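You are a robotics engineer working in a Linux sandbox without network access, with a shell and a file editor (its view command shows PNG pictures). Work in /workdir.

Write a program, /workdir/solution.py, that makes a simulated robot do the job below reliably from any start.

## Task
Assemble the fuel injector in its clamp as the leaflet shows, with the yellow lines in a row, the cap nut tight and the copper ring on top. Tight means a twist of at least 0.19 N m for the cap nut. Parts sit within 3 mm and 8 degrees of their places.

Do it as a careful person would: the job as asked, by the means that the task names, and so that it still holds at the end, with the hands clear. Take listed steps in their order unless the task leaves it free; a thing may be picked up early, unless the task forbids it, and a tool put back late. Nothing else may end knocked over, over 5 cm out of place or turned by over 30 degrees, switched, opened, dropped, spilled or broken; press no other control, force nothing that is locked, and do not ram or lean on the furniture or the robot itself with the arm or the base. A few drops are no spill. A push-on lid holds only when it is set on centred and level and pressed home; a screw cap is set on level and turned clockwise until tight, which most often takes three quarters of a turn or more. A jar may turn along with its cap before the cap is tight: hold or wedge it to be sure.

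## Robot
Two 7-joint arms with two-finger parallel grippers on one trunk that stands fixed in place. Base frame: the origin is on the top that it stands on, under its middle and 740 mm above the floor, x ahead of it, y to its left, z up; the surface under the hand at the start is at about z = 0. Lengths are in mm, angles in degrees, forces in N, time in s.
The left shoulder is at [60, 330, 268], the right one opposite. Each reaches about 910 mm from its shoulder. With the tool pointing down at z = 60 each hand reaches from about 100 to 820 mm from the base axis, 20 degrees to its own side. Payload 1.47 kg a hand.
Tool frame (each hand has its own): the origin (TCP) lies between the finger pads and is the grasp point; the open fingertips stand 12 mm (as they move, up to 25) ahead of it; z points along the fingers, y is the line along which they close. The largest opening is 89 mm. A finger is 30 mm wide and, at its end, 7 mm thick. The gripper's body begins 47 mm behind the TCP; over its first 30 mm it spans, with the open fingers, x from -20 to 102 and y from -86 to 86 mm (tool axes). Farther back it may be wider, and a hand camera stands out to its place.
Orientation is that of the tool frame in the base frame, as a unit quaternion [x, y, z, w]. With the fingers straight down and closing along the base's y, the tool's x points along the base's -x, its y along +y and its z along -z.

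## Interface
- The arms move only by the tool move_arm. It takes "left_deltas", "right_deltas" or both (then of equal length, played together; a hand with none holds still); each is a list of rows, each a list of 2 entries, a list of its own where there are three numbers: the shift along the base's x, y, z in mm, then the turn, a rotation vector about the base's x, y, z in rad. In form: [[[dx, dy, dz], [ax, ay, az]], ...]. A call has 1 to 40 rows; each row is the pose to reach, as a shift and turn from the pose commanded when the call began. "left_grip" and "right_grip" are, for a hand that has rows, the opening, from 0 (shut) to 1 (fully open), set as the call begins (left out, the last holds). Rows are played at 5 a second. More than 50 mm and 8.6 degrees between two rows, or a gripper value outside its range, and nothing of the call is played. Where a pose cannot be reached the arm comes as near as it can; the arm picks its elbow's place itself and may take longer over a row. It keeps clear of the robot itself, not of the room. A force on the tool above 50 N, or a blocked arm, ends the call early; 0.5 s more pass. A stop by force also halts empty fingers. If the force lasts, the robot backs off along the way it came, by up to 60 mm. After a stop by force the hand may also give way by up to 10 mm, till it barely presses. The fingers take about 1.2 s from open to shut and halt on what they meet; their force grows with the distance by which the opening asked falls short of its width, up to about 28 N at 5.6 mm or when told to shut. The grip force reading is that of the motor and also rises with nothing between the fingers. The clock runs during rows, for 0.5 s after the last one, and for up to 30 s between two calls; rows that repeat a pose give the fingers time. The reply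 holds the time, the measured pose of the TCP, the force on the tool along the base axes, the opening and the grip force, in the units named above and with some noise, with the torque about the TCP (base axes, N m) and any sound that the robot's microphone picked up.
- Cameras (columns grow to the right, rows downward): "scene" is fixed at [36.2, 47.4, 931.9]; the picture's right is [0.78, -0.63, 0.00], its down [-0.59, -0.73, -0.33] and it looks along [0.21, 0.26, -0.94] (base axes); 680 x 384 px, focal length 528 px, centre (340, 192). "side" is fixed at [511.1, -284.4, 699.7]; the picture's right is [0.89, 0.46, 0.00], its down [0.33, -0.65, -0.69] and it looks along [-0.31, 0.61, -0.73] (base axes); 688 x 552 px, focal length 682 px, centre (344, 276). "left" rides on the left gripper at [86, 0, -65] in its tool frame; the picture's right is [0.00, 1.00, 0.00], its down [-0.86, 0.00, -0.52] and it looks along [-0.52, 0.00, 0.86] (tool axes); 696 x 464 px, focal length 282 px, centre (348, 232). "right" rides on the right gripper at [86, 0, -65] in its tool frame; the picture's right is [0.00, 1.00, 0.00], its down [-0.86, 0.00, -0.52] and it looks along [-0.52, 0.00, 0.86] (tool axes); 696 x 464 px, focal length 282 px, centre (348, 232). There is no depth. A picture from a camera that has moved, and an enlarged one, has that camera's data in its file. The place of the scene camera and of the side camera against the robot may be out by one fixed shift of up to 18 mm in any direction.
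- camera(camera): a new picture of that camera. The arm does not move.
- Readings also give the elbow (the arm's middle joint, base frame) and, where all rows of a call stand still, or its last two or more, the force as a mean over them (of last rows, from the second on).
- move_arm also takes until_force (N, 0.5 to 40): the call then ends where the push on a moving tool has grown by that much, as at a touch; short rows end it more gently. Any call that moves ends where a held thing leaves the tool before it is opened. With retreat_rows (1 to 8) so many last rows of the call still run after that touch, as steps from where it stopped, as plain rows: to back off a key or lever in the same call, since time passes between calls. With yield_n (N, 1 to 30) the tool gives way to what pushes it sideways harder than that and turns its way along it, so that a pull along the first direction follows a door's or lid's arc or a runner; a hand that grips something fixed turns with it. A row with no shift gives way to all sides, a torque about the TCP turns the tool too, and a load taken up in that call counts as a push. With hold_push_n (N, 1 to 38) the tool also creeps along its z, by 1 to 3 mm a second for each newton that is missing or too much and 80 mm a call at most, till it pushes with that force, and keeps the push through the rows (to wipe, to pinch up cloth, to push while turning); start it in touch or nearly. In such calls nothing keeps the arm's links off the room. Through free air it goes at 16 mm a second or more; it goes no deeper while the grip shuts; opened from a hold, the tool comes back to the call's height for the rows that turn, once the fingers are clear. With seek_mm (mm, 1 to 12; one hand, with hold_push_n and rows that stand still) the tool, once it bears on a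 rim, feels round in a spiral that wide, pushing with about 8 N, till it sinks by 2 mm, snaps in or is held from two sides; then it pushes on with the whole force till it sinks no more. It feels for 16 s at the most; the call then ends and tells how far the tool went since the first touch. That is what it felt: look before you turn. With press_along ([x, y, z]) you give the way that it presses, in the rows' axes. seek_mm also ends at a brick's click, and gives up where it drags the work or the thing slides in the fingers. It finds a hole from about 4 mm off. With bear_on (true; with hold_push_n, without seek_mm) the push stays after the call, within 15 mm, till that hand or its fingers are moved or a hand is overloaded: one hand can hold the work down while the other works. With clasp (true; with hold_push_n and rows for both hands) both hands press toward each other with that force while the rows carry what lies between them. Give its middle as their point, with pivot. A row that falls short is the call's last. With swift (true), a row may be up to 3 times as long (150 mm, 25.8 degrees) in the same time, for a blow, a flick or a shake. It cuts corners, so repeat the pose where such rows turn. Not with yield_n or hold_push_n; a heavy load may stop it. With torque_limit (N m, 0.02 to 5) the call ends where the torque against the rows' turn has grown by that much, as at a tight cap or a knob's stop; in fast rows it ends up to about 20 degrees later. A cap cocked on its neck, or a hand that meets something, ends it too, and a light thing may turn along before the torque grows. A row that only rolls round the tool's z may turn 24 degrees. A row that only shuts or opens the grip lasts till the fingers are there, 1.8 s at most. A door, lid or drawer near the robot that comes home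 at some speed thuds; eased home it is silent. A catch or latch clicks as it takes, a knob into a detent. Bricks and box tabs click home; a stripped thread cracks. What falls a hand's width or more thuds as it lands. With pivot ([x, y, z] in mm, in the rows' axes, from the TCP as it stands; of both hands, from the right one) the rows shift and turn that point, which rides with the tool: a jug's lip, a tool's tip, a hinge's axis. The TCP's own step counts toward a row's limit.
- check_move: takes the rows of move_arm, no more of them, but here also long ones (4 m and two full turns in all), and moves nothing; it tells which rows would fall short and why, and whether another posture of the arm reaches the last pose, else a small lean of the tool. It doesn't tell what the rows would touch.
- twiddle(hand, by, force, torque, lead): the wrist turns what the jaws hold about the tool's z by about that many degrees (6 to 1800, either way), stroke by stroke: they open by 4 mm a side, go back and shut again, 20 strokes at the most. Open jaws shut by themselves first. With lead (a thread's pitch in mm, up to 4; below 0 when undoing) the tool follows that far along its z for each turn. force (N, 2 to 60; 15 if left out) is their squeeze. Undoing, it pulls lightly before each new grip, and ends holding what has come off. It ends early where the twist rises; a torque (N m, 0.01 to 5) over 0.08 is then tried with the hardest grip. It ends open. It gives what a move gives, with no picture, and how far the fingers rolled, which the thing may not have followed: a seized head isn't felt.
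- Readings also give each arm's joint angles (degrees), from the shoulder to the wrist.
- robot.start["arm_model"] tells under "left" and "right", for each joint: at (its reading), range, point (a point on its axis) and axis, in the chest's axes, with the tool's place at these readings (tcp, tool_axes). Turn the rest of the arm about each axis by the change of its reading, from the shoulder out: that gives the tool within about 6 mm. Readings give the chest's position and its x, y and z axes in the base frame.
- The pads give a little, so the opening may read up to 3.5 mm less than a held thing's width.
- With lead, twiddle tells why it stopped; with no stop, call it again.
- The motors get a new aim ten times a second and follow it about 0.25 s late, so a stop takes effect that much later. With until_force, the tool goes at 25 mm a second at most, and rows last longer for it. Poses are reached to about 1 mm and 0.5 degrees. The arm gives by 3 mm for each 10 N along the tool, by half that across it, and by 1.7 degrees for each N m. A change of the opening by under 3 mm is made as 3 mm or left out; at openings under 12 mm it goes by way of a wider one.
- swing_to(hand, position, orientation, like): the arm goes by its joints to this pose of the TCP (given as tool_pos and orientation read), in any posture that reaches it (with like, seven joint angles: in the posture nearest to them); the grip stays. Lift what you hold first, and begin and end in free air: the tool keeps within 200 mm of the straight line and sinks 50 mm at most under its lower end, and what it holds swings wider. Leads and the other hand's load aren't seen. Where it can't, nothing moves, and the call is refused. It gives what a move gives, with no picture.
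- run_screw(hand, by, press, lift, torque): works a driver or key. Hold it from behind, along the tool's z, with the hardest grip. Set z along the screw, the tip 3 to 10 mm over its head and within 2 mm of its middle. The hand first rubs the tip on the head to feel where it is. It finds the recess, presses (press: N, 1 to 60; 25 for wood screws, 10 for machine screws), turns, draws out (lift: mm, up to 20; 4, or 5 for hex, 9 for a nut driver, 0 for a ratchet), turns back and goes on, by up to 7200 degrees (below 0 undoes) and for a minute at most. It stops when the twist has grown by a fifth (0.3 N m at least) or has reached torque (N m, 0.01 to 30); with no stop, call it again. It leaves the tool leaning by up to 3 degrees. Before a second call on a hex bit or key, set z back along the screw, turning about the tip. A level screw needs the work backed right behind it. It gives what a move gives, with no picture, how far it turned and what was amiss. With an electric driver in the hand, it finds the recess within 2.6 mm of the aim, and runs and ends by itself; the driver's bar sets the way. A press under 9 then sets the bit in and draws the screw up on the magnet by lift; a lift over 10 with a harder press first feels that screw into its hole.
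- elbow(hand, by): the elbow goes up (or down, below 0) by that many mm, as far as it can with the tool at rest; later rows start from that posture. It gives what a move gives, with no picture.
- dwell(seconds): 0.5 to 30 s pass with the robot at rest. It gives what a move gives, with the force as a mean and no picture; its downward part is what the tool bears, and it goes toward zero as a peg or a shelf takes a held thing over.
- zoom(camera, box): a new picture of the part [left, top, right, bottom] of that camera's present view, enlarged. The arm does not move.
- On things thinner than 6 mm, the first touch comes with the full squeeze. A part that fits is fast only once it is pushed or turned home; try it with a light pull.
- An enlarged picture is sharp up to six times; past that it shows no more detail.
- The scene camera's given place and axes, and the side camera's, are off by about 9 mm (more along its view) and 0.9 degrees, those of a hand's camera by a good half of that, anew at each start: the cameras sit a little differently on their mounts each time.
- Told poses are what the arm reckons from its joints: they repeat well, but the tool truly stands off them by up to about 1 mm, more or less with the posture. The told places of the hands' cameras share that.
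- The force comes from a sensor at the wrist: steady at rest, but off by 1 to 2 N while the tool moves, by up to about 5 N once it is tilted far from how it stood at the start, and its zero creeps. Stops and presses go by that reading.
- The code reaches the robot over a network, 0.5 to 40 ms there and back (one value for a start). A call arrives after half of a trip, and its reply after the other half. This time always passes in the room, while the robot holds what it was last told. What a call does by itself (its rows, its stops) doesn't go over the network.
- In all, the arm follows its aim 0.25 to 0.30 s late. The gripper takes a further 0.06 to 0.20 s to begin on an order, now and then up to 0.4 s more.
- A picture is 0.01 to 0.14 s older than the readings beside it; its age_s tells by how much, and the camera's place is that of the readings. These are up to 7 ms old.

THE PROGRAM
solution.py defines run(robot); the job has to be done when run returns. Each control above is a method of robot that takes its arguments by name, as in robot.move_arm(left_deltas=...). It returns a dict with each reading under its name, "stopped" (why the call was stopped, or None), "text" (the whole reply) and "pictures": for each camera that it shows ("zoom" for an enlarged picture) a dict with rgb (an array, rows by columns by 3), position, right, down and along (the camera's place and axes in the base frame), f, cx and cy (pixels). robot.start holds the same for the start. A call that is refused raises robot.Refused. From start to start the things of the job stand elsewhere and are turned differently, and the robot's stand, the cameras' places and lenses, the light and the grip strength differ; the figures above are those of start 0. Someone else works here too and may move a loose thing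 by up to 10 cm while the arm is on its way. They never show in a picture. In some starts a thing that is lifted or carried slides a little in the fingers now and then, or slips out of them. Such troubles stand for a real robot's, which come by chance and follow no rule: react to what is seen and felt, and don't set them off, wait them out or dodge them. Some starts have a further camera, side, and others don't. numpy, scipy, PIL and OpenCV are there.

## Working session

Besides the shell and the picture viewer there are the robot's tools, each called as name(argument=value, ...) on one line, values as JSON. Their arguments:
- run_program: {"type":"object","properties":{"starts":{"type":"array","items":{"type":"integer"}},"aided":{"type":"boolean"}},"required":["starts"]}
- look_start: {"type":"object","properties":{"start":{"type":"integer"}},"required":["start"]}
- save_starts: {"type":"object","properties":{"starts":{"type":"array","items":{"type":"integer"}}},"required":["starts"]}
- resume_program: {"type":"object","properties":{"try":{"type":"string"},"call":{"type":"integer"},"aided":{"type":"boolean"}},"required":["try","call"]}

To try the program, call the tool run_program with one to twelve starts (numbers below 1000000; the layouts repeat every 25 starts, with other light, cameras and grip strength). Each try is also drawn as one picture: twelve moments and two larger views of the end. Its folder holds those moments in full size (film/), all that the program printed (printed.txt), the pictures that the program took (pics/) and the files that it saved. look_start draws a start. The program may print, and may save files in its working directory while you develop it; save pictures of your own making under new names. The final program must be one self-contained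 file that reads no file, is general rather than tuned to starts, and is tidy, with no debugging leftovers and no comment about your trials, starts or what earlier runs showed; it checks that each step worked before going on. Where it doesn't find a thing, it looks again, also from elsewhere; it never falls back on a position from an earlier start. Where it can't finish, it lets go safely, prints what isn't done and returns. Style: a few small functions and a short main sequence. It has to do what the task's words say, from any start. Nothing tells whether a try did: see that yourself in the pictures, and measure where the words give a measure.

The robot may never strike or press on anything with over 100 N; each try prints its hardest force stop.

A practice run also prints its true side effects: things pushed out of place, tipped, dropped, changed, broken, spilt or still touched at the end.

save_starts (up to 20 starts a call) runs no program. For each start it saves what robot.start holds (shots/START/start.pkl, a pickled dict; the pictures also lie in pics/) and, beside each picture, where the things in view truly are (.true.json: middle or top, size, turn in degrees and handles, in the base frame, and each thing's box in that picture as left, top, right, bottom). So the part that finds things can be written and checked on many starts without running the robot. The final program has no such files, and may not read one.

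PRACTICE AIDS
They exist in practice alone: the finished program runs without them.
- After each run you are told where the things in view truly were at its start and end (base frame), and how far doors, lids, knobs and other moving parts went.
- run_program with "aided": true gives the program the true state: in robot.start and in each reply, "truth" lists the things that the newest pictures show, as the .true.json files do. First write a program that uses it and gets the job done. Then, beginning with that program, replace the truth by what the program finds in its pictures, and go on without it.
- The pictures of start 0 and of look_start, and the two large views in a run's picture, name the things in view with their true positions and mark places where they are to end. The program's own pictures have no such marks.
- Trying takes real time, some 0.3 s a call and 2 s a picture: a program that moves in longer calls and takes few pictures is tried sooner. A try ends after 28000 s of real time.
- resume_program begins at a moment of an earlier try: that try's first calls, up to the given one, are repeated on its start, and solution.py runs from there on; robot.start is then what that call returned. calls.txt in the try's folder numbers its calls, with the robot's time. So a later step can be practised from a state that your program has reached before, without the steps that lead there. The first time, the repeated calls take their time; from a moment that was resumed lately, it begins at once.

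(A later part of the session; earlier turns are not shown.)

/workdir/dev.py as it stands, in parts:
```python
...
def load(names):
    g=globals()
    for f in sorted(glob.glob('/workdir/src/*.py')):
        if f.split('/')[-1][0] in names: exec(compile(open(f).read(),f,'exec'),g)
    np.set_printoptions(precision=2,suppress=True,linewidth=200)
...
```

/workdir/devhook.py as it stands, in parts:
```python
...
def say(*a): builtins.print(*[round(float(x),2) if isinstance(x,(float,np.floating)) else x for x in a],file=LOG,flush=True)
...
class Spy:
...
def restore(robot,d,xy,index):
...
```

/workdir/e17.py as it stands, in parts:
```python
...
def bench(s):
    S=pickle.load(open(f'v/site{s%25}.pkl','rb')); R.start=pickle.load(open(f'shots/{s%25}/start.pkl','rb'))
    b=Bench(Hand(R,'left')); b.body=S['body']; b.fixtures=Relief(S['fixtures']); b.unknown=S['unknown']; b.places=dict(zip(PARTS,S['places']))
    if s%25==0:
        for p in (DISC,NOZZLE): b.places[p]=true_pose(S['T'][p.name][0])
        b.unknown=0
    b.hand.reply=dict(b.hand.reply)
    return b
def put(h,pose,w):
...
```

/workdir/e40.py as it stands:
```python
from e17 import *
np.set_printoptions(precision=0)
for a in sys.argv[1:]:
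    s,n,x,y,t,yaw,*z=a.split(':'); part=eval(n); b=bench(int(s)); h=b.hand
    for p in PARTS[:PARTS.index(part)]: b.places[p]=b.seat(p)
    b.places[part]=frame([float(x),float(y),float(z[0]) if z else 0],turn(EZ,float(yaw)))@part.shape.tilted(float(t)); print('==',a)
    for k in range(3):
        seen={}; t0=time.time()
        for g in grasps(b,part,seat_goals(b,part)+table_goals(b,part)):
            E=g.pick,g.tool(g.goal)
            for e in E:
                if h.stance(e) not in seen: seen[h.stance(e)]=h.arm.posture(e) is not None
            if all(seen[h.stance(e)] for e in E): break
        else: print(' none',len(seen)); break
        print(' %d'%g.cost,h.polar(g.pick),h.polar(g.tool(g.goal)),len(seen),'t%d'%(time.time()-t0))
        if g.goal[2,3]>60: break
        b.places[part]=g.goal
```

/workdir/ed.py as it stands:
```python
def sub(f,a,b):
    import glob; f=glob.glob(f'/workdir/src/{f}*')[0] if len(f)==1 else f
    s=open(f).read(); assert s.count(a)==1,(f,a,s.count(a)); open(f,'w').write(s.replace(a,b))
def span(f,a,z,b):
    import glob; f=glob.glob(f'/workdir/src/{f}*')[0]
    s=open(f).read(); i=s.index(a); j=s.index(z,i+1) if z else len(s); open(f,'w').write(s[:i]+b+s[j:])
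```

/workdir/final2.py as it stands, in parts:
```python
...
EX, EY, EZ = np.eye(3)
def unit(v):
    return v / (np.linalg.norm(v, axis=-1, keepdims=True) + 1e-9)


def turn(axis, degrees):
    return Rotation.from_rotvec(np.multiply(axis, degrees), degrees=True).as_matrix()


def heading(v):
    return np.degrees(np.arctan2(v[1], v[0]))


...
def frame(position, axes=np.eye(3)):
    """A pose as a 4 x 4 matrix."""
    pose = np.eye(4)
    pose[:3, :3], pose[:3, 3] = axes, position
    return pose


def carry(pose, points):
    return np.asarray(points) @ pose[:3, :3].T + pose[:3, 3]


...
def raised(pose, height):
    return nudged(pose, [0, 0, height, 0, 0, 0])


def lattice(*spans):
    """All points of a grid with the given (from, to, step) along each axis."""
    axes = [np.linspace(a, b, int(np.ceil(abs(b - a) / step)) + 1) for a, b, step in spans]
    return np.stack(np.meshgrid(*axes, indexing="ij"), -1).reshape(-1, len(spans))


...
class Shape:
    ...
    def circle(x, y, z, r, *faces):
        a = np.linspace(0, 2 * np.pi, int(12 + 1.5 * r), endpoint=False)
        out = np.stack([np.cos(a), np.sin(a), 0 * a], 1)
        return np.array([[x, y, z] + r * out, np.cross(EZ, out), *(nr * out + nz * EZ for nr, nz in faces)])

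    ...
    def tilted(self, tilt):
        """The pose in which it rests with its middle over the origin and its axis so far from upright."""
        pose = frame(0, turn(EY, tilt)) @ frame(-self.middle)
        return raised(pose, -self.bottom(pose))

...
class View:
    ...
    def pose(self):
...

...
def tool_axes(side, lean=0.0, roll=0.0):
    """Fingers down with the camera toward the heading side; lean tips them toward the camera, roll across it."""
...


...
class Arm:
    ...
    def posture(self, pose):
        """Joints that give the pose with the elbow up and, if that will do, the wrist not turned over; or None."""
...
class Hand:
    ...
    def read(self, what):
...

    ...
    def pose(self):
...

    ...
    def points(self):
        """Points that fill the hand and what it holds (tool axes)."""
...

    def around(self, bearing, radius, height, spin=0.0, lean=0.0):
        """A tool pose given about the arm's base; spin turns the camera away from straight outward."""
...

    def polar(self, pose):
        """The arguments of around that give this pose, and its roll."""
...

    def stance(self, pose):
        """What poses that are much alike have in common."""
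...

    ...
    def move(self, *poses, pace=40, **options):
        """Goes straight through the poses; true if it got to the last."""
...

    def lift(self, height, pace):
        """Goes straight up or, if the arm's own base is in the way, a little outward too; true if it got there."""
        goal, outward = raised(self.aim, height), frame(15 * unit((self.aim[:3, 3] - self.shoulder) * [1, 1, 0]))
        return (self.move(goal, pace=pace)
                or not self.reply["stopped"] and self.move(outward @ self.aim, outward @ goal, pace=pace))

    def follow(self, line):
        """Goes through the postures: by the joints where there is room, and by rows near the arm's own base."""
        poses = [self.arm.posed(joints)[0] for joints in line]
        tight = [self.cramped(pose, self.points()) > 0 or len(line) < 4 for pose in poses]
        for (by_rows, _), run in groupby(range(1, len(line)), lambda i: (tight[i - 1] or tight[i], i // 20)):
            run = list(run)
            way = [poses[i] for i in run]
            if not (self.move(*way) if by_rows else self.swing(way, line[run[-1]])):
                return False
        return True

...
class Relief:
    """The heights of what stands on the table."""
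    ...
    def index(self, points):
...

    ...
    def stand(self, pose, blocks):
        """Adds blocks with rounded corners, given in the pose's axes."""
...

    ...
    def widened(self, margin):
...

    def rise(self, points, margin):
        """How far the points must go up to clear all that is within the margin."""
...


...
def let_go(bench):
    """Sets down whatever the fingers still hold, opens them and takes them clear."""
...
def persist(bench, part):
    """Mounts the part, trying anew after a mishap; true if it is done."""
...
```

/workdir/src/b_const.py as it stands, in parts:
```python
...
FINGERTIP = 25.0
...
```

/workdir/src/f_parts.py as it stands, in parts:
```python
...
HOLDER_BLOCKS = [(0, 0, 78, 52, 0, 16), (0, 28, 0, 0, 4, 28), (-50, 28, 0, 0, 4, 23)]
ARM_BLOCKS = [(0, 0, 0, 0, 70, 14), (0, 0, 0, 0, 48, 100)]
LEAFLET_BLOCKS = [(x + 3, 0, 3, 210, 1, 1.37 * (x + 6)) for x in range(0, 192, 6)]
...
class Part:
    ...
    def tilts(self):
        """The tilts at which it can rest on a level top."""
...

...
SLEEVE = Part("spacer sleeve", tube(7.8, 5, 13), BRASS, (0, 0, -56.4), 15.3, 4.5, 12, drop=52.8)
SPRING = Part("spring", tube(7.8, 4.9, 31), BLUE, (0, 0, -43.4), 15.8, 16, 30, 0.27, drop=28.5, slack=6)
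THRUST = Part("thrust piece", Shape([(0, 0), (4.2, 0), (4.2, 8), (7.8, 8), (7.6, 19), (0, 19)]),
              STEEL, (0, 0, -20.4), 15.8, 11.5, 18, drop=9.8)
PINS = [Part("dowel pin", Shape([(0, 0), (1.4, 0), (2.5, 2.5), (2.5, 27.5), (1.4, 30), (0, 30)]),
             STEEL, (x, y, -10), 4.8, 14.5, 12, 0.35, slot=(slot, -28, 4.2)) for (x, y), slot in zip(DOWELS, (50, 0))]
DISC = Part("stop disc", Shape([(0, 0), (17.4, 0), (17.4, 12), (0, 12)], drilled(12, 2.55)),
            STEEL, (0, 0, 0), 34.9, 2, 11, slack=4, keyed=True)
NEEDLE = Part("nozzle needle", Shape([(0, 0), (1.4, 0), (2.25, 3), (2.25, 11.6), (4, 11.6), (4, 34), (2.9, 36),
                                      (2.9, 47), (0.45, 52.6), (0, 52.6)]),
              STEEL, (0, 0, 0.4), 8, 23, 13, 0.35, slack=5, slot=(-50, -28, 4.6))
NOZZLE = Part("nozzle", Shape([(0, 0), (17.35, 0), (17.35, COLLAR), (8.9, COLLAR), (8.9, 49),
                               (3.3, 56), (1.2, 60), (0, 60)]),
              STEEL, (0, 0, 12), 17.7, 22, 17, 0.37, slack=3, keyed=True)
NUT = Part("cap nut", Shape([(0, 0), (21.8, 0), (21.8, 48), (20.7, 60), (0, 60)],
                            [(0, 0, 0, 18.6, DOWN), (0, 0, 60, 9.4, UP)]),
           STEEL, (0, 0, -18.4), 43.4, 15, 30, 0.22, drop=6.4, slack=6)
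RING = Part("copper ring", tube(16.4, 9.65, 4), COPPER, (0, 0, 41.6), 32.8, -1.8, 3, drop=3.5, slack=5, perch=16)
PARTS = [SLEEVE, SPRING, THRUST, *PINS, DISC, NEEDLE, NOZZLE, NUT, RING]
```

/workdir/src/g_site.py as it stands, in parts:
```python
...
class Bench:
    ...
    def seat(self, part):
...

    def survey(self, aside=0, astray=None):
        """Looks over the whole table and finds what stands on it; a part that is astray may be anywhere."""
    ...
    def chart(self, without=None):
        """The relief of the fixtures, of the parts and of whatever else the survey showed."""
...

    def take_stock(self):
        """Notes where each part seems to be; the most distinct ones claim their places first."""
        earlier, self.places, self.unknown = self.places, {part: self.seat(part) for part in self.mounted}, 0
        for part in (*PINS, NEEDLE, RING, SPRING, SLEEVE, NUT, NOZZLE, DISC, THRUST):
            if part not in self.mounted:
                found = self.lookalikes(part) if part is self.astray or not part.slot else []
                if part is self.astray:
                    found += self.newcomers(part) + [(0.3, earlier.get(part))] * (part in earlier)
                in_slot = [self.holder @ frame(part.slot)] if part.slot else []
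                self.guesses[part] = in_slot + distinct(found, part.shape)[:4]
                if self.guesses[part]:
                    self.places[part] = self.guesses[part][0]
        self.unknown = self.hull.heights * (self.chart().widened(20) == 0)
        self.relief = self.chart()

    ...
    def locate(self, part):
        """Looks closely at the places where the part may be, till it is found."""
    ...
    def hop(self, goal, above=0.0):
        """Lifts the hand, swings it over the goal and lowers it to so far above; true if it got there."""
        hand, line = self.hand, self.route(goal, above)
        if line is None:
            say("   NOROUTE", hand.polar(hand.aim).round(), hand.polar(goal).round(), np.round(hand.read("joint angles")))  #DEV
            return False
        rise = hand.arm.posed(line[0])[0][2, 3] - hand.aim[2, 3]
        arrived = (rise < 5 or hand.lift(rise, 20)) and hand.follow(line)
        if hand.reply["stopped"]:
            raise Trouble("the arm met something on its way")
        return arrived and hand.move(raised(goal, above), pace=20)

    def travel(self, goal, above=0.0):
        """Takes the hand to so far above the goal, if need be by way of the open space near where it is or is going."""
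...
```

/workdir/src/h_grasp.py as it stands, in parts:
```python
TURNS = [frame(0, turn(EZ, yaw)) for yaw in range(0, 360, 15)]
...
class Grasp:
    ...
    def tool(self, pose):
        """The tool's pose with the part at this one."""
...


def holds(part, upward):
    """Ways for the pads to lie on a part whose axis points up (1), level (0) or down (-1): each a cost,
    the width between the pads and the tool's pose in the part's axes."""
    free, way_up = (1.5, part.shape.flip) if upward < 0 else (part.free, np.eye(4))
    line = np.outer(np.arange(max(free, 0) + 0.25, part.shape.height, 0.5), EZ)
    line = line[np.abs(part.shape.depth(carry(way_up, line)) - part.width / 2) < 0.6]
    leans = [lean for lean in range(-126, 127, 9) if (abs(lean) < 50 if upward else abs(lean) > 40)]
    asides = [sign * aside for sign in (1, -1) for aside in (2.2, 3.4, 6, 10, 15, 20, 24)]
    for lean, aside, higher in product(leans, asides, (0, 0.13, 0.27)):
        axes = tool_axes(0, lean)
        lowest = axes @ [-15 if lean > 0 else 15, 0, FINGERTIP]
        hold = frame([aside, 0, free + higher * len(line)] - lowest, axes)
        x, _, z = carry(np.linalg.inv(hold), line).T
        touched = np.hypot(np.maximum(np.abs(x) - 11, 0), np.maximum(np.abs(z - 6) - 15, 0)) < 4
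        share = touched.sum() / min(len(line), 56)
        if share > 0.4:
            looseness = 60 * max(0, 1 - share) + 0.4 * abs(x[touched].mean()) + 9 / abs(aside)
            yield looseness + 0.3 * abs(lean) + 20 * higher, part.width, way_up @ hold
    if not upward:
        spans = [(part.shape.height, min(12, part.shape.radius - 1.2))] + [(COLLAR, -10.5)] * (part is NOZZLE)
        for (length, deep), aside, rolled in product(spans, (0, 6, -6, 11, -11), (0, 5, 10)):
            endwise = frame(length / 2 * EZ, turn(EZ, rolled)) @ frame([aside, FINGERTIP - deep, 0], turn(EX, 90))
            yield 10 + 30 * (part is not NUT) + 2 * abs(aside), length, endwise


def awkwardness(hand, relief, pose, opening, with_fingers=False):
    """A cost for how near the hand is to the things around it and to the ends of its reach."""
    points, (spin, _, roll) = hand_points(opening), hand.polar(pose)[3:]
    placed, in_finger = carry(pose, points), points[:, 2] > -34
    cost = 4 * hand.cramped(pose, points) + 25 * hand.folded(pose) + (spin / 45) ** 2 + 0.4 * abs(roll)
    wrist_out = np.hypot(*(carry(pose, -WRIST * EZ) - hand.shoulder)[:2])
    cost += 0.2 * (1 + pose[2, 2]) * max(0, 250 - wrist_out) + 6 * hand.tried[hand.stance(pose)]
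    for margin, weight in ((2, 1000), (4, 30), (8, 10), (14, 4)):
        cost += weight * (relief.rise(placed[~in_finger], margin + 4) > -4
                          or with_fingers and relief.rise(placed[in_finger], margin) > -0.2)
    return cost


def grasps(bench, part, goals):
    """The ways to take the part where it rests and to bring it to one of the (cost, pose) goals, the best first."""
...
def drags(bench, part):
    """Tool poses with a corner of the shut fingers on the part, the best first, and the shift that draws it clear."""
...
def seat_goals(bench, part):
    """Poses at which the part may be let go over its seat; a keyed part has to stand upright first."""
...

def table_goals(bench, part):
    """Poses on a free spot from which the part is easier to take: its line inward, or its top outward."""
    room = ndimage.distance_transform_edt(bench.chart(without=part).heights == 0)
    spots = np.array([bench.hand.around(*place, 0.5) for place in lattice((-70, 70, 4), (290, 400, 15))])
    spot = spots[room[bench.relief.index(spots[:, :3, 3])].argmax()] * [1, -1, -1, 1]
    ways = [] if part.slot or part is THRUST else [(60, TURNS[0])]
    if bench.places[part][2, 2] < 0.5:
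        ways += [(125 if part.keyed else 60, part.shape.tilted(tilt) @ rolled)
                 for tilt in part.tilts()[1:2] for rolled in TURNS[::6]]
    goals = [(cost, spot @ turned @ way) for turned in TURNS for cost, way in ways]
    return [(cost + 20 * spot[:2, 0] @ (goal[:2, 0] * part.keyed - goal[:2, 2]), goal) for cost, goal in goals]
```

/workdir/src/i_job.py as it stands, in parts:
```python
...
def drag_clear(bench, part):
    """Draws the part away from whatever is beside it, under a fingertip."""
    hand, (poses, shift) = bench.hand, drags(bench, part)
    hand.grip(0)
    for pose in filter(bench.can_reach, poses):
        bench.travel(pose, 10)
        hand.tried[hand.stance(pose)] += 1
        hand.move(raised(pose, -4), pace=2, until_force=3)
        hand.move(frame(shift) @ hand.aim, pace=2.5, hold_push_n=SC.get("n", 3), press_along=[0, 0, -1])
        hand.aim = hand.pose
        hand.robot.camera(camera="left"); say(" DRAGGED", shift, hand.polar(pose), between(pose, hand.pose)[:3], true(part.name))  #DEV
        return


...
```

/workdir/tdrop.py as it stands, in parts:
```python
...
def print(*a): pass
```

```bash
cd /workdir && python - <<'E'
from ed import *
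span('h','''        for (length, deep), aside, rolled in''','''def awkwardness''','''        for (length, deep), aside, rolled, spun in product(spans, (0, 6, -6, 11, -11), (0, 5, 10), TURNS[::12]):
            endwise = frame(length / 2 * EZ, turn(EZ, rolled)) @ frame([aside, FINGERTIP - deep, 0], turn(EX, 90))
            yield 10 + 30 * (part is not NUT) + 2 * abs(aside), length, endwise @ spun


''')
sub('f','(0, 0, 0, 0, 70, 14)','(0, 0, 0, 0, 66, 14)')
sub('g','''        self.unknown = self.hull.heights * (self.chart().widened(20) == 0)
''','''        beyond_arm = np.linalg.norm(Relief.PLACES - self.hand.shoulder[:2], axis=-1) > 125
        self.unknown = self.hull.heights * (self.chart().widened(20) == 0) * beyond_arm
''')
s=open('e17.py').read()
s=s.replace("    b.hand.reply=dict(b.hand.reply)\n","    b.hand.reply=dict(b.hand.reply); r=np.linalg.norm(Relief.PLACES-b.hand.shoulder[:2],axis=-1); b.unknown=b.unknown*(r>125); b.fixtures.heights[r<80]=0; b.fixtures.stand(frame(b.hand.shoulder),ARM_BLOCKS)\n")
open('e17.py','w').write(s)
E
python e40.py 13:NOZZLE:134:297:105:213 13:NOZZLE:134:297:105:83 13:DISC:142:330:0:0 13:RING:141:330:0:0 13:NUT:146:330:90:90 12:NOZZLE:134:297:105:213 8:NOZZLE:134:363:105:147 | cut -c1-100; cat par
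```

```text
== 13:NOZZLE:134:297:105:213
 161 [-26. 113.  39. 149.  55. -15.] [ 56. 285.  54. -43.  -5. -15.] 2 t2
 97 [ 61. 304.  31.  42. -33.  -0.] [ 55. 305.  44. 138.  72.   0.] 2 t3
 1 [ 58. 290.  47. -30.  -0.   0.] [-15. 300. 159.  17.  -0.   0.] 2 t0
== 13:NOZZLE:134:297:105:83
 162 [-27. 111.  42.  20. -40. -15.] [ 55. 291.  52. -42. -10. -15.] 2 t2
 97 [ 61. 304.  31.  42. -33.  -0.] [ 55. 305.  44. 138.  72.   0.] 2 t4
 1 [ 58. 290.  47. -30.  -0.   0.] [-15. 300. 159.  17.  -0.   0.] 2 t0
== 13:DISC:142:330:0:0
 none 57
== 13:RING:141:330:0:0
 129 [  0.  86.  29.   0. -36.   0.] [-15. 305. 175.   2. -36.  -0.] 2 t1
== 13:NUT:146:330:90:90
 62 [  0.  94.  32.   0. -40.   0.] [ 58. 291.  35. -75. -10.   0.] 2 t2
 22 [ 58. 299.  32.  15. -27.  -0.] [-13. 295. 128. -59.  63.   0.] 2 t1
== 12:NOZZLE:134:297:105:213
 162 [-26. 113.  39. 149.  55. -15.] [ 29. 395.  54. -44.  -5. -15.] 2 t2
 130 [ 31. 408.  31.  44. -15.  -0.] [ 30. 412.  31.   0. -15.   0.] 2 t3
 109 [ 30. 419.  31.   0. -33.   0.] [ 27. 395.  44.  78.  72.   0.] 2 t3
== 8:NOZZLE:134:363:105:147
 162 [ 26. 112.  42.  31. -40. -15.] [ 67. 346.  52. -42. -10. -15.] 2 t1
 138 [ 70. 347.  32.  45.   3.  -0.] [ 70. 348.  32. -15.   3.   0.] 2 t3
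 137 [ 70. 348.  32. -15.   3.   0.] [ 70. 348.  32. -15.   3.   0.] 1 t3
#!/bin/bash
export OMP_NUM_THREADS=1 OPENBLAS_NUM_THREADS=1
f=$1; shift; a=(); b=(); i=0; for s in "$@"; do if ((i++%2)); then a+=($s); else b+=($s); fi; done
python $f ${a[@]} > o1.txt 2>&1 & python $f ${b[@]} > o2.txt 2>&1; wait; cat o1.txt o2.txt | sed 's/np.float..//g' | tr -s ' ' | tr -d '()'
```

```bash
cd /workdir && cat > e55.py <<'E'
from e17 import *
for s in map(int,sys.argv[1:]):
  o=[]
  for yaw in (s*50,s*50+180):
    b=bench(s); h=b.hand; part=NOZZLE; t0=time.time()
    for p in PARTS[:PARTS.index(part)]: b.places[p]=b.seat(p)
    b.places[part]=frame(b.places[part][:3,3]*[1,1,0],turn(EZ,yaw))@part.shape.tilted(105); w=''
    for k in range(5):
        seen={}
        for g in grasps(b,part,seat_goals(b,part)+table_goals(b,part)):
            E=g.pick,g.tool(g.goal)
            for e in E:
                if h.stance(e) not in seen: seen[h.stance(e)]=h.arm.posture(e) is not None
            if all(seen[h.stance(e)] for e in E): break
        else: w+=' NONE'; break
        h.tried.update(h.stance(e) for e in E)
        w+=' %s%d'%('U' if g.goal[2,2]>.9 else 'L',g.cost)
        if g.goal[2,2]>.9: break
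        b.places[part]=g.goal
    o.append(w)
  print(s,'|'.join(o),end=';  ')
E
time ./par e55.py $(seq 0 24)
```

```text
1 L152 U95| L155 U95; 3 U130| L159 U124; 5 L157 L129 U116| L150 L130 U116; 7 L149 U95| L143 U95; 9 L145 U95| U96; 11 U106| L136 U96; 13 L141 U100| L150 U97; 15 L131 U96| U130; 17 L146 L129 L135 U103| L131 L129 L135 U103; 19 U102| U102; 21 U99| L151 L131 L138 L137 U113; 23 L130 U95| L143 U95; 0 L150 U96| L158 U96; 2 L154 L131 L134 U96| L139 L134 U96; 4 U104| L150 L143 L141 L139 U113; 6 U97| L150 L137 L131 L138 U110; 8 L137 L137 L142 L144 L147| L139 L137 L142 L144 L147; 10 L133 U95| U99; 12 U113| L134 U109; 14 L131 L134 L132 L136 L138| L141 L131 L136 L137 L132; 16 L150 L130 L131 L136 L136| U101; 18 L163 L132 U95| L143 U95; 20 U96| L139 U95; 22 L137 U95| U102; 24 U99| L157 L129 U95; 
real	4m31.411s
user	7m44.183s
sys	0m0.659s
```

```bash
cd /workdir && python - <<'E'
from ed import *
s=open('src/h_grasp.py').read()
s=s[:s.index('def table_goals')]+'''def free_spots(bench, part, count):
    """The few roomiest places on the table, well apart, with their x axes pointing away from the arm."""
    room = ndimage.distance_transform_edt(bench.chart(without=part).heights == 0) * Relief.CELL
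    spots = np.array([bench.hand.around(*place, 0.5) for place in lattice((-70, 70, 4), (260, 420, 16))])
    room, chosen = room[bench.relief.index(spots[:, :3, 3])], []
    while not chosen or len(chosen) < count and room.max() > 45:
        chosen.append(spots[room.argmax()] * [1, -1, -1, 1])
        room[np.linalg.norm(spots[:, :3, 3] - chosen[-1][:3, 3], axis=1) < 120] = 0
    return chosen


def table_goals(bench, part):
    """Poses on a free spot from which the part is easier to take: its line inward, or its top outward."""
    place, ways = bench.places[part], [] if part.slot or part is THRUST else [(60, TURNS[0])]
    if place[2, 2] < 0.5:
        ways += [(150 if part.keyed else 60, part.shape.tilted(tilt) @ rolled)
                 for tilt in part.tilts()[1:2] for rolled in TURNS[::6]]
    goals = []
    for rank, spot in enumerate(free_spots(bench, part, 3 if part is NOZZLE and place[2, 2] < 0.5 else 1)):
        stays = np.linalg.norm(spot[:2, 3] - place[:2, 3]) < 60
        for turned, (cost, way) in product(TURNS, ways):
            goal = spot @ turned @ way
            cost += 3 * rank + 20 * spot[:2, 0] @ (goal[:2, 0] * part.keyed - goal[:2, 2])
            goals.append((cost + 25 * (stays and way[2, 2] < 0.5), goal))
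    return goals
'''
open('src/h_grasp.py','w').write(s)
E
time ./par e55.py 8 14 16 17 21 4 6 2
```

```text
14 L156 L157 U113| L166 L159 U113; 17 L171 U110| L156 U110; 4 U104| L175 L169 L158 L159 L165; 2 L179 U99| L164 U99; 8 U145| L164 L161 U98; 16 L175 L159 L156 L160 U99| U101; 21 U96| L176 U96; 6 U97| L175 L160 U96; 
real	2m30.036s
user	4m40.306s
sys	0m0.391s
```

```bash
cd /workdir && cat > e56.py <<'E'
from e17 import *
np.set_printoptions(precision=0)
ims=[]
for s in map(int,sys.argv[1:]):
    b=bench(s); h=b.hand; part=NOZZLE
    for p in PARTS[:7]: b.places[p]=b.seat(p)
    rel=b.chart(without=part); sp=free_spots(b,part,3); print(s,[h.polar(x*[1,-1,-1,1])[:2] for x in sp])
    im=cv2.applyColorMap(np.uint8(np.sqrt(np.clip(rel.heights,0,255)/255)*255),cv2.COLORMAP_JET)
    for x in sp: i,j=rel.index(x[None,:3,3]); cv2.circle(im,(int(j[0]),int(i[0])),6,(255,255,255),-1)
    ims.append(im[100:520,100:][::-1,::-1])
cv2.imwrite('v/a.png',np.vstack([np.hstack(ims[:2]),np.hstack(ims[2:])]))
E
python e56.py 14 4 8 16
```

```text
14 [array([ 70., 292.]), array([-70., 356.]), array([ 54., 388.])]
4 [array([ 62., 260.]), array([ 30., 420.]), array([-70., 260.])]
8 [array([ 70., 340.]), array([-42., 292.]), array([ 54., 420.])]
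16 [array([ 58., 292.]), array([ 42., 404.]), array([-42., 420.])]
```

View /workdir/v/a.png

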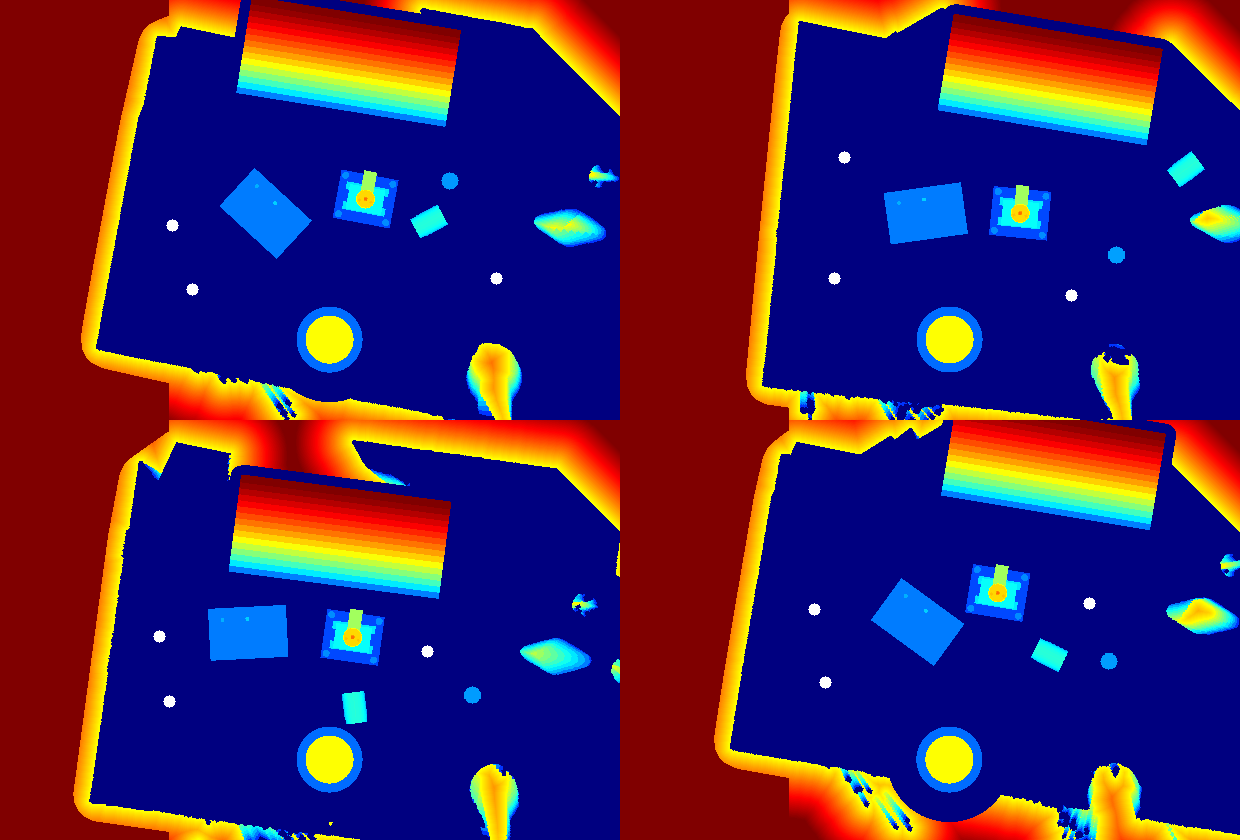

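```bash
cd /workdir && python - <<'E'
s=open('src/h_grasp.py').read()
s=s[:s.index('def table_goals')]+'''def table_goals(bench, part):
    """Poses on a free spot from which the part is easier to take: upright with its line inward, or lying
    with its top outward and room for the hand to lean that way."""
    relief, lying, goals = bench.chart(without=part), bench.places[part][2, 2] < 0.5, []
    for rank, spot in enumerate(free_spots(bench.hand, relief, 3 if lying and part.keyed else 1)):
        for turned in TURNS:
            goal, outward = spot @ turned, turned[0, 0]
            if not part.slot and part is not THRUST:
                goals.append((60 + 3 * rank + 20 * outward * part.keyed, goal))
            for tilt in part.tilts()[1:1 + lying]:
                retake = awkwardness(bench.hand, relief, goal @ frame([15, 0, 31], tool_axes(0, -33)), 30)
                cost = 60 + 70 * part.keyed + 3 * rank - 10 * outward + min(retake, 60)
                goals += [(cost, goal @ part.shape.tilted(tilt) @ rolled) for rolled in TURNS[::6]]
    return goals
'''
s=s.replace('def free_spots(bench, part, count):','def free_spots(hand, relief, count):').replace('edt(bench.chart(without=part).heights == 0) * Relief.CELL','edt(relief.heights == 0) * Relief.CELL').replace('[bench.hand.around(*place, 0.5)','[hand.around(*place, 0.5)').replace('room[bench.relief.index(spots[:, :3, 3])], []','room[relief.index(spots[:, :3, 3])], []').replace('(260, 420, 16)','(290, 400, 15)')
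open('src/h_grasp.py','w').write(s)
E
time ./par e55.py $(seq 0 24)
```

```text
1 L172 U95| L174 U95; 3 U108| L176 U101; 5 L175 U102| L176 U102; 7 L168 U95| L162 U95; 9 L162 U96| U96; 11 U106| L155 U96; 13 U150| L176 U100; 15 L150 U96| U130; 17 L168 U99| L153 U99; 19 U102| U102; 21 U99| L168 U99; 23 L150 U95| L163 U95; 0 L175 U95| L176 U95; 2 L169 U97| L159 U96; 4 U104| L169 U100; 6 U97| L179 U96; 8 U145| L156 U98; 10 L152 U95| U99; 12 U102| L154 U98; 14 L154 U102| L162 U102; 16 L165 U99| U101; 18 L181 U95| L162 U95; 20 U96| L159 U95; 22 L156 U95| U102; 24 U99| L175 U95; 
real	5m42.244s
user	10m48.530s
sys	0m0.695s
```

```bash
cd /workdir; cat > e57.py <<'E'
from e17 import *
for s in map(int,sys.argv[1:]):
  o=[]; rng=np.random.default_rng(s)
  for part in (SLEEVE,SPRING,THRUST,THRUST,PINS[1],DISC,NEEDLE,NUT,NUT,RING):
    b=bench(s); h=b.hand
    for p in PARTS[:PARTS.index(part)]: b.places[p]=b.seat(p)
    rel=b.chart(without=part)
    while 1:
        tilt=rng.choice(part.tilts()[1:] or [0]); yaw=rng.integers(360); xy=(b.places[part][:2,3]+rng.uniform(-70,70,2)).round()
        P=frame([*xy,0],turn(EZ,yaw))@part.shape.tilted(tilt); g=rel.heights[rel.index(carry(P,part.shape.solid))]
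        if g.max()==g.min()<=16: break
    b.places[part]=raised(P,g.max()); w=''; z=g.max()
    for k in range(4):
        seen={}
        for g in grasps(b,part,seat_goals(b,part)+table_goals(b,part)):
            E=g.pick,g.tool(g.goal)
            for e in E:
                if h.stance(e) not in seen: seen[h.stance(e)]=h.arm.posture(e) is not None
            if all(seen[h.stance(e)] for e in E) or len(seen)>80: break
        else: w+=' NONE'; break
        h.tried.update(h.stance(e) for e in E)
        w+=' %s%d'%('S' if g.goal[2,3]>50 else 'U' if g.goal[2,2]>.9 else 'L',g.cost)
        if g.goal[2,3]>50: break
        b.places[part]=g.goal
    if 'NONE' in w or k>1: o.append('%s:%d:%d:%d:%d:%d r%d%s'%(part.name[-6:],*xy,tilt,yaw,z,h.polar(P)[1],w))
  if o: print(s,' | '.join(o),flush=True)
E
nohup ./par e57.py $(seq 0 24) > o3.txt 2>&1 &
sleep 570; cat o1.txt o2.txt
```

```text
3 spring:327:649:90:30:0 r401 NONE |  piece:283:361:90:155:0 r233 NONE |  piece:276:421:180:186:0 r234 NONE
7 el pin:139:525:90:122:0 r201 NONE
15  piece:510:177:90:211:0 r481 NONE
21  piece:427:228:180:272:0 r380 NONE
8  piece:370:329:180:222:0 r310 NONE
12 needle:120:457:90:340:0 r140 NONE
16 el pin:297:448:90:267:0 r272 NONE
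24  piece:404:379:180:289:0 r347 NONE
```

```bash
cd /workdir && cat o3.txt | wc -l; cat > e58.py <<'E'
from e17 import *
for a in sys.argv[1:]:
    s,n,x,y,t,yaw=a.split(':'); part=eval(n); b=bench(int(s)); h=b.hand; w=''
    for p in PARTS[:PARTS.index(part)]: b.places[p]=b.seat(p)
    b.places[part]=frame([float(x),float(y),0],turn(EZ,float(yaw)))@part.shape.tilted(float(t))
    for k in range(6):
        g=next((g for g in grasps(b,part,seat_goals(b,part)+table_goals(b,part)) if h.arm.posture(g.pick) is not None and h.arm.posture(g.tool(g.goal)) is not None),None)
        if g is None:
            P,sh=drags(b,part); w+=' drag%d(%d)'%(heading(sh),len(P)); b.places[part]=frame(sh)@b.places[part]
            if not P: break
            continue
        w+=' %s%d'%('S' if g.goal[2,3]>50 else 'U' if g.goal[2,2]>.9 else 'L',g.cost)
        if g.goal[2,3]>50: break
        b.places[part]=g.goal
    print(a,w)
E
./par e58.py 3:SPRING:327:649:90:30 3:THRUST:283:361:90:155 3:THRUST:276:421:180:186 "7:PARTS.__getitem__(4):139:525:90:122" 15:THRUST:510:177:90:211 21:THRUST:427:228:180:272 8:THRUST:370:329:180:222 12:NEEDLE:120:457:90:340 "16:PARTS.__getitem__(4):297:448:90:267" 24:THRUST:404:379:180:289
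```

```text
8
3:THRUST:283:361:90:155 drag1429 S49
7:PARTS.__getitem__4:139:525:90:122 drag15030 S44
21:THRUST:427:228:180:272 drag-13550 L194 S34
12:NEEDLE:120:457:90:340 drag5919 L115 S35
24:THRUST:404:379:180:289 drag10550 L201 S35
3:SPRING:327:649:90:30 drag7550 S51
3:THRUST:276:421:180:186 drag2944 L173 S35
15:THRUST:510:177:90:211 drag-12050 S62
8:THRUST:370:329:180:222 drag5950 L239 S37
16:PARTS.__getitem__4:297:448:90:267 drag10534 S39
```

```bash
cd /workdir && cat > tprobe.py <<'E'
def run(robot):
    robot=Spy(robot); b=restore(robot,'046_start1024',(282,338),5); h=b.hand; b.survey()
    def go(part,n,lean,roll,along):
        b.locate(part); P=b.places[part]; solid=carry(P,part.shape.solid)
        shift=20*unit(P[:3,2]*[1,1,0])*along if P[2,2]<.5 else 20*along*turn(EZ,-50)@EX
        top=solid[solid[:,2]>solid[:,2].max()-1.5].mean(0)-.3*part.shape.radius*unit(shift); rel=b.chart(without=part)
        poses=sorted([frame(top,tool_axes(s,l,r))@frame([13*np.sign(l),0,-FINGERTIP]) for s in range(0,360,20) for l in (lean,-lean) for r in (roll,-roll)],key=lambda p:awkwardness(h,rel,p,0,True))
        globals()['drags']=lambda *a:(poses,shift); SC['n']=n; say('N',n); drag_clear(b,part); let_go(b)
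        t=TRUTH[part.name][0]; g=P.copy(); g[:2,3]+=np.array(t['centre'][:2])-carry(P,part.shape.middle)[:2]; b.guesses[part]=[g]
    for part in (NUT,DISC):
        for i,(n,lean,roll) in enumerate(((3,35,0),(8,35,0),(3,35,25),(8,35,25))): go(part,n,lean,roll,1 if i in (0,3) else -1)
E
./mk tprobe.py
```

```text
(no output)
```

resume_program(try="046_start1024", call=247, aided=true)

```text
start 1024: the program crashed; ended at 506 s after 147 calls; force stops 0; side effects: none; picture: runs/056_start1024/film.png
truly, at the start (base frame, mm): spacer sleeve middle [414.0, 276.0, 7.0], turned -1.0 degrees; spring middle [343.0, 432.0, 16.0], turned 37.0 degrees; thrust piece middle [389.0, 442.0, 10.0], turned -45.0 degrees; dowel pin middle [218.0, 501.0, 19.0], turned -78.0 degrees; dowel pin middle [228.0, 452.0, 19.0], turned -78.0 degrees; stop disc middle [160.0, 301.0, 6.0], turned 139.0 degrees; nozzle needle middle [208.0, 550.0, 31.0], turned -78.0 degrees; nozzle middle [161.0, 414.0, 30.0], turned 118.0 degrees; copper ring middle [372.0, 184.0, 18.0], turned -72.0 degrees; cap nut middle [136.0, 212.0, 22.0], turned 9.0 degrees; valve bonnet middle [360.0, -65.0, 23.0], turned -82.0 degrees; corroded disc middle [475.0, -89.0, 37.0], turned -82.0 degrees; ring peg middle [372.0, 184.0, 11.0], turned -72.0 degrees; new disc middle [370.0, -200.0, 37.0], turned -82.0 degrees; injector leaflet middle [530.0, 384.0, 133.0], turned -81.0 degrees
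truly, at the end (base frame, mm): thrust piece middle [282.0, 338.0, 90.0], turned 5.0 degrees; dowel pin middle [277.0, 349.0, 105.0], turned -115.0 degrees; dowel pin middle [280.0, 325.0, 105.0], turned -98.0 degrees; stop disc middle [160.0, 301.0, 6.0], turned 139.0 degrees; nozzle needle middle [208.0, 550.0, 31.0], turned -78.0 degrees; nozzle middle [161.0, 414.0, 30.0], turned 118.0 degrees; copper ring middle [372.0, 184.0, 18.0], turned -72.0 degrees; cap nut middle [77.0, 186.0, 22.0], turned 122.0 degrees; parts holder middle [246.0, 506.0, 14.0], turned -78.0 degrees; ring peg middle [372.0, 184.0, 11.0], turned -72.0 degrees; injector leaflet middle [530.0, 384.0, 133.0], turned -81.0 degrees; new disc middle [370.0, -200.0, 37.0], turned -82.0 degrees; scrap tray middle [434.0, -575.0, 15.0], turned -82.0 degrees; valve bonnet middle [360.0, -65.0, 23.0], turned -82.0 degrees
Traceback (most recent call last):
  File "solution.py", line 1536, in run
    for i,(n,lean,roll) in enumerate(((3,35,0),(8,35,0),(3,35,25),(8,35,25))): go(part,n,lean,roll,1 if i in (0,3) else -1)
                                                                               ~~^^^^^^^^^^^^^^^^^^^^^^^^^^^^^^^^^^^^^^^^^^
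  File "solution.py", line 1533, in go
    globals()['drags']=lambda *a:(poses,shift); SC['n']=n; say('N',n); drag_clear(b,part); let_go(b)
                                                                       ~~~~~~~~~~^^^^^^^^
  File "solution.py", line 1229, in drag_clear
    bench.travel(pose, 10)
    ~~~~~~~~~~~~^^^^^^^^^^
  File "solution.py", line 966, in travel
    raise Trouble("the arm did not get there")
<run_path>.Trouble: the arm did not get there
```

```bash
cd /workdir && grep -v -e SHORT -e REFUSED runs/056_start1024/log.txt | sed 's/\[np.float.*\]//' | cut -c1-150 | head -40
```

```text
restored 0.98
locate cap nut [136.3 211.2  21.8] 0.0  T136 212 22 t90 y9
N 3
 DRAGGED [  3.1 -19.8   0. ] [-55.9 136.8  70.3  -4.1 -35.    0. ] [  3.5 -19.6 -10.6] T76 181 22 t90 y119
locate cap nut [ 76.  180.4  21.8] 0.0  T76 181 22 t90 y119
N 8
 DRAGGED [17.5  9.7 -0. ] [-85.3 155.8  70.3   5.3 -35.    0. ] [17.4  7.7  1.5] T89 189 22 t89 y117
locate cap nut [ 86.1 188.5  21.8] 0.0  T86 189 22 t90 y120
N 3
 DRAGGED [17.3 10.  -0. ] [-76.8 149.4  67.7  -3.2 -35.  -25. ] [17.   9.4  2.1] T91 194 22 t90 y122
locate cap nut [ 92.1 193.3  21.8] 0.0  T92 195 22 t90 y122
N 8
 DRAGGED [-17.  -10.6  -0. ] [-78.3 140.7  67.7  -1.7 -35.   25. ] [-15.6 -10.    2.3] T77 186 22 t90 y121
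locate stop disc [160.1 300.5   6. ] 1.0  T160 301 6 t0 y139
N 3
```

```bash
cd /workdir && python - <<'E'
from ed import *
sub('i','''        bench.travel(pose, 10)
        hand.tried[hand.stance(pose)] += 1
''','''        hand.tried[hand.stance(pose)] += 1
        bench.travel(pose, 10)
''')
sub('i','hold_push_n=SC.get("n", 3),','hold_push_n=push,')
sub('i','''    hand, (poses, shift) = bench.hand, drags(bench, part)
''','''    hand, (poses, shift), push = bench.hand, drags(bench, part), 8 if part in (DISC, NOZZLE, NUT) else 3
''')
E
sed -n '/locate stop disc/,$p' runs/056_start1024/log.txt | cut -c1-170; grep -n range -A0 /dev/null; python -c "
import pickle; print(pickle.load(open('shots/24/start.pkl','rb'))['arm_model']['left']['range'])"
```

```text
locate stop disc [160.1 300.5   6. ] 1.0 [np.float64(1.52)] T160 301 6 t0 y139
N 3
   SHORT 125 [ -0.2   0.2 -27.1  -0.1   0.   -0.2] [ -13.  102.   49. -127.   35.    0.] [  -6.  -34.  -12.  175.    8.   70. -159.]
   SHORT 126 [-0.1 -0.3 13.1  0.   0.   0. ] [ -13.  102.   91. -127.   35.   -0.] [  -7.  -35.  -12.  175.    8.   71. -159.]
   SHORT 137 [ -0.1   0.3 -47.   -0.1   0.1   0.2] [ -13.  102.   49. -127.   35.    0.] [ -10.  -38.   -8.  174.    9.   77. -160.]
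   SHORT 147 [ -0.   -0.1 -47.4  -0.1  -0.2   0.2] [ -13.  102.   49. -127.   35.    0.] [ -10.  -38.   -8.  174.    9.   77. -160.]
[[-175.0, 175.0], [-116.0, 118.0], [-175.0, 175.0], [-3.0, 181.0], [-175.0, 175.0], [-95.0, 178.0], [-175.0, 175.0]]
```

```bash
cd /workdir && python - <<'E'
from ed import *
span('d','''    def lift(self''','''    def follow''','''    def outward(self, pose):
        """The pose, a little farther from the arm's own base."""
        return frame(18 * unit((pose[:3, 3] - self.shoulder) * [1, 1, 0])) @ pose

    def skirt(self, goal, pace):
        """After a move that fell short, goes to the goal's side by a way farther out; true if it got there."""
        return not self.reply["stopped"] and self.move(self.outward(self.aim), self.outward(goal), pace=pace)

    def lift(self, height, pace):
        """Goes straight up or, if the arm's own base is in the way, a little outward too; true if it got there."""
        goal = raised(self.aim, height)
        return self.move(goal, pace=pace) or self.skirt(goal, pace)

''')
sub('g','''        return arrived and hand.move(raised(goal, above), pace=20)
''','''        return arrived and self.descend(raised(goal, above))

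    def descend(self, goal):
        """Lowers the hand to the goal, from farther out if the arm's own base is in the way; true if it got there."""
        hand = self.hand
        room = self.relief.rise(carry(hand.outward(goal), hand.points()), 4) < -2
        return hand.move(goal, pace=20) or room and hand.skirt(goal, 20) and hand.move(goal, pace=10)
''')
E
cat > tprobe.py <<'E'
def run(robot):
    robot=Spy(robot); b=restore(robot,'046_start1024',(282,338),5); h=b.hand; b.survey(); own=drags
    b.locate(DISC); P=b.places[DISC]; shift=-19*unit((P[:3,3]-h.shoulder)*[1,1,0]); top=P[:3,3]+12*EZ-12*unit(shift); rel=b.chart(without=DISC)
    poses=sorted([frame(top,tool_axes(s,l,r))@frame([13*np.sign(l),0,-FINGERTIP]) for s in range(0,360,20) for l in (35,-35) for r in (0,)],key=lambda p:awkwardness(h,rel,frame(shift)@p,0,True))
    globals()['drags']=lambda *a:(poses,shift); drag_clear(b,DISC); let_go(b); globals()['drags']=own
    b.survey(0,DISC); say('RESULT',persist(b,DISC))
E
./mk tprobe.py
```

```text
(no output)
```

resume_program(try="046_start1024", call=247, aided=true)

```text
start 1024: the program ran to its end; ended at 522 s after 128 calls; force stops 0; side effects: none; picture: runs/057_start1024/film.png
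truly, at the start (base frame, mm): spacer sleeve middle [414.0, 276.0, 7.0], turned -1.0 degrees; spring middle [343.0, 432.0, 16.0], turned 37.0 degrees; thrust piece middle [389.0, 442.0, 10.0], turned -45.0 degrees; dowel pin middle [218.0, 501.0, 19.0], turned -78.0 degrees; dowel pin middle [228.0, 452.0, 19.0], turned -78.0 degrees; stop disc middle [160.0, 301.0, 6.0], turned 139.0 degrees; nozzle needle middle [208.0, 550.0, 31.0], turned -78.0 degrees; nozzle middle [161.0, 414.0, 30.0], turned 118.0 degrees; copper ring middle [372.0, 184.0, 18.0], turned -72.0 degrees; cap nut middle [136.0, 212.0, 22.0], turned 9.0 degrees; valve bonnet middle [360.0, -65.0, 23.0], turned -82.0 degrees; corroded disc middle [475.0, -89.0, 37.0], turned -82.0 degrees; ring peg middle [372.0, 184.0, 11.0], turned -72.0 degrees; new disc middle [370.0, -200.0, 37.0], turned -82.0 degrees; injector leaflet middle [530.0, 384.0, 133.0], turned -81.0 degrees
truly, at the end (base frame, mm): thrust piece middle [282.0, 338.0, 90.0], turned 5.0 degrees; dowel pin middle [277.0, 349.0, 105.0], turned -115.0 degrees; dowel pin middle [280.0, 325.0, 105.0], turned -98.0 degrees; stop disc middle [283.0, 337.0, 106.0], turned -82.0 degrees; nozzle needle middle [208.0, 550.0, 31.0], turned -78.0 degrees; nozzle middle [161.0, 414.0, 30.0], turned 118.0 degrees; copper ring middle [372.0, 184.0, 18.0], turned -72.0 degrees; cap nut middle [136.0, 212.0, 22.0], turned 9.0 degrees; parts holder middle [246.0, 506.0, 14.0], turned -78.0 degrees; ring peg middle [372.0, 184.0, 11.0], turned -72.0 degrees; injector leaflet middle [530.0, 384.0, 133.0], turned -81.0 degrees; new disc middle [370.0, -200.0, 37.0], turned -82.0 degrees; scrap tray middle [434.0, -575.0, 15.0], turned -82.0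 degrees; valve bonnet middle [360.0, -65.0, 23.0], turned -82.0 degrees
```

```bash
cd /workdir && cat runs/057_start1024/log.txt | sed 's/\[np.float.*\]//' | grep -v lean | cut -c1-150 | head -40
```

```text
restored 0.98
locate stop disc [160.2 300.7   6. ] 1.0  T160 301 6 t0 y139
 DRAGGED [-18.2   5.3   0. ] [-17.5 119.   39.9 -42.5 -35.    0. ] [-15.9   3.4 -11.4] T193 343 6 t0 y135
   SHORT 46 [ 0.7 -0.6 27.3 -0.1 -0.5  0.1] [-18. 103.  56. -41. -35.   0.] [ 39. -16.   1. 175. -13.  56.  -9.]
locate stop disc [193.5 342.3   6. ] 1.0  T193 343 6 t0 y135
 hover 0.96 [ 0.2 -0.4] [  6.9 130.9  29.  -51.8  -9.    0. ] [97.4 -9.   0. ] 54.27
 gripped 34.8 [ 0.   0.  -0.1  0.   0.1 -0. ] [-0.1, -0.1, 0.0] 104
   REFUSED 108 [ -7. 368. 257. 151. -47.   3.] [ -3. -44.  -1. 163.  54.  36. 103.] [  3. -32.  -2. 160. 117.  -7. 124.]
 entry [282.6 337.3 131.3] T283 337 131 t0 y-82 116
  peck [0.4 0.2 0. ] T282 337 107 t0 y-82
 set 1.95 [ 0.4 -0.5 -0.2] [0.2 0.1] T283 337 106 t0 y-82 127
RESULT True
```

```bash
cd /workdir; cat > tprobe.py <<'E'
def run(robot):
    robot=Spy(robot); b=restore(robot,'046_start1024',(282,338),5); h=b.hand; own=drags
    for i in range(5):
        b.survey(0,DISC); b.locate(DISC); P=b.places[DISC]; r=h.polar(P)[1]
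        if r<85: break
        shift=-min(28,r-81)*unit((P[:3,3]-h.shoulder)*[1,1,0]); top=P[:3,3]+12*EZ-12*unit(shift); rel=b.chart(without=DISC)
        poses=sorted([frame(top,tool_axes(s,l,r))@frame([13*np.sign(l),0,-FINGERTIP]) for s in range(0,360,20) for l in (35,-35) for r in (0,25,-25)],key=lambda p:awkwardness(h,rel,frame(shift)@p,0,True)+awkwardness(h,rel,p,0,True))
        globals()['drags']=lambda *a:(poses,shift)
        with suppress(Trouble): drag_clear(b,DISC)
        let_go(b); globals()['drags']=own
    say('RESULT',persist(b,DISC))
E
./mk tprobe.py
```

```text
(no output)
```

resume_program(try="046_start1024", call=247, aided=true)

```text
start 1024: the program ran to its end; ended at 1679 s after 1156 calls; force stops 0; side effects: none; picture: runs/058_start1024/film.png
truly, at the start (base frame, mm): spacer sleeve middle [414.0, 276.0, 7.0], turned -1.0 degrees; spring middle [343.0, 432.0, 16.0], turned 37.0 degrees; thrust piece middle [389.0, 442.0, 10.0], turned -45.0 degrees; dowel pin middle [218.0, 501.0, 19.0], turned -78.0 degrees; dowel pin middle [228.0, 452.0, 19.0], turned -78.0 degrees; stop disc middle [160.0, 301.0, 6.0], turned 139.0 degrees; nozzle needle middle [208.0, 550.0, 31.0], turned -78.0 degrees; nozzle middle [161.0, 414.0, 30.0], turned 118.0 degrees; copper ring middle [372.0, 184.0, 18.0], turned -72.0 degrees; cap nut middle [136.0, 212.0, 22.0], turned 9.0 degrees; valve bonnet middle [360.0, -65.0, 23.0], turned -82.0 degrees; corroded disc middle [475.0, -89.0, 37.0], turned -82.0 degrees; ring peg middle [372.0, 184.0, 11.0], turned -72.0 degrees; new disc middle [370.0, -200.0, 37.0], turned -82.0 degrees; injector leaflet middle [530.0, 384.0, 133.0], turned -81.0 degrees
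truly, at the end (base frame, mm): thrust piece middle [282.0, 338.0, 90.0], turned 5.0 degrees; dowel pin middle [277.0, 349.0, 105.0], turned -115.0 degrees; dowel pin middle [280.0, 325.0, 105.0], turned -98.0 degrees; stop disc middle [153.0, 343.0, 6.0], turned 131.0 degrees; nozzle needle middle [208.0, 550.0, 31.0], turned -78.0 degrees; nozzle middle [161.0, 414.0, 30.0], turned 118.0 degrees; copper ring middle [372.0, 184.0, 18.0], turned -72.0 degrees; cap nut middle [136.0, 212.0, 22.0], turned 9.0 degrees; parts holder middle [246.0, 506.0, 14.0], turned -78.0 degrees; ring peg middle [372.0, 184.0, 11.0], turned -72.0 degrees; injector leaflet middle [530.0, 384.0, 133.0], turned -81.0 degrees; new disc middle [370.0, -200.0, 37.0], turned -82.0 degrees; scrap tray middle [434.0, -575.0, 15.0], turned -82.0 degrees
The stop disc: the fingers could not get round it.
The stop disc: the fingers could not get round it.
The stop disc: the fingers could not get round it.
The stop disc: the fingers could not get round it.
The stop disc: the fingers could not get round it.
The stop disc: the fingers could not get round it.
The stop disc: the fingers could not get round it.
The stop disc: the fingers could not get round it.
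The stop disc: the fingers could not get round it.
The stop disc: the fingers could not get round it.
```

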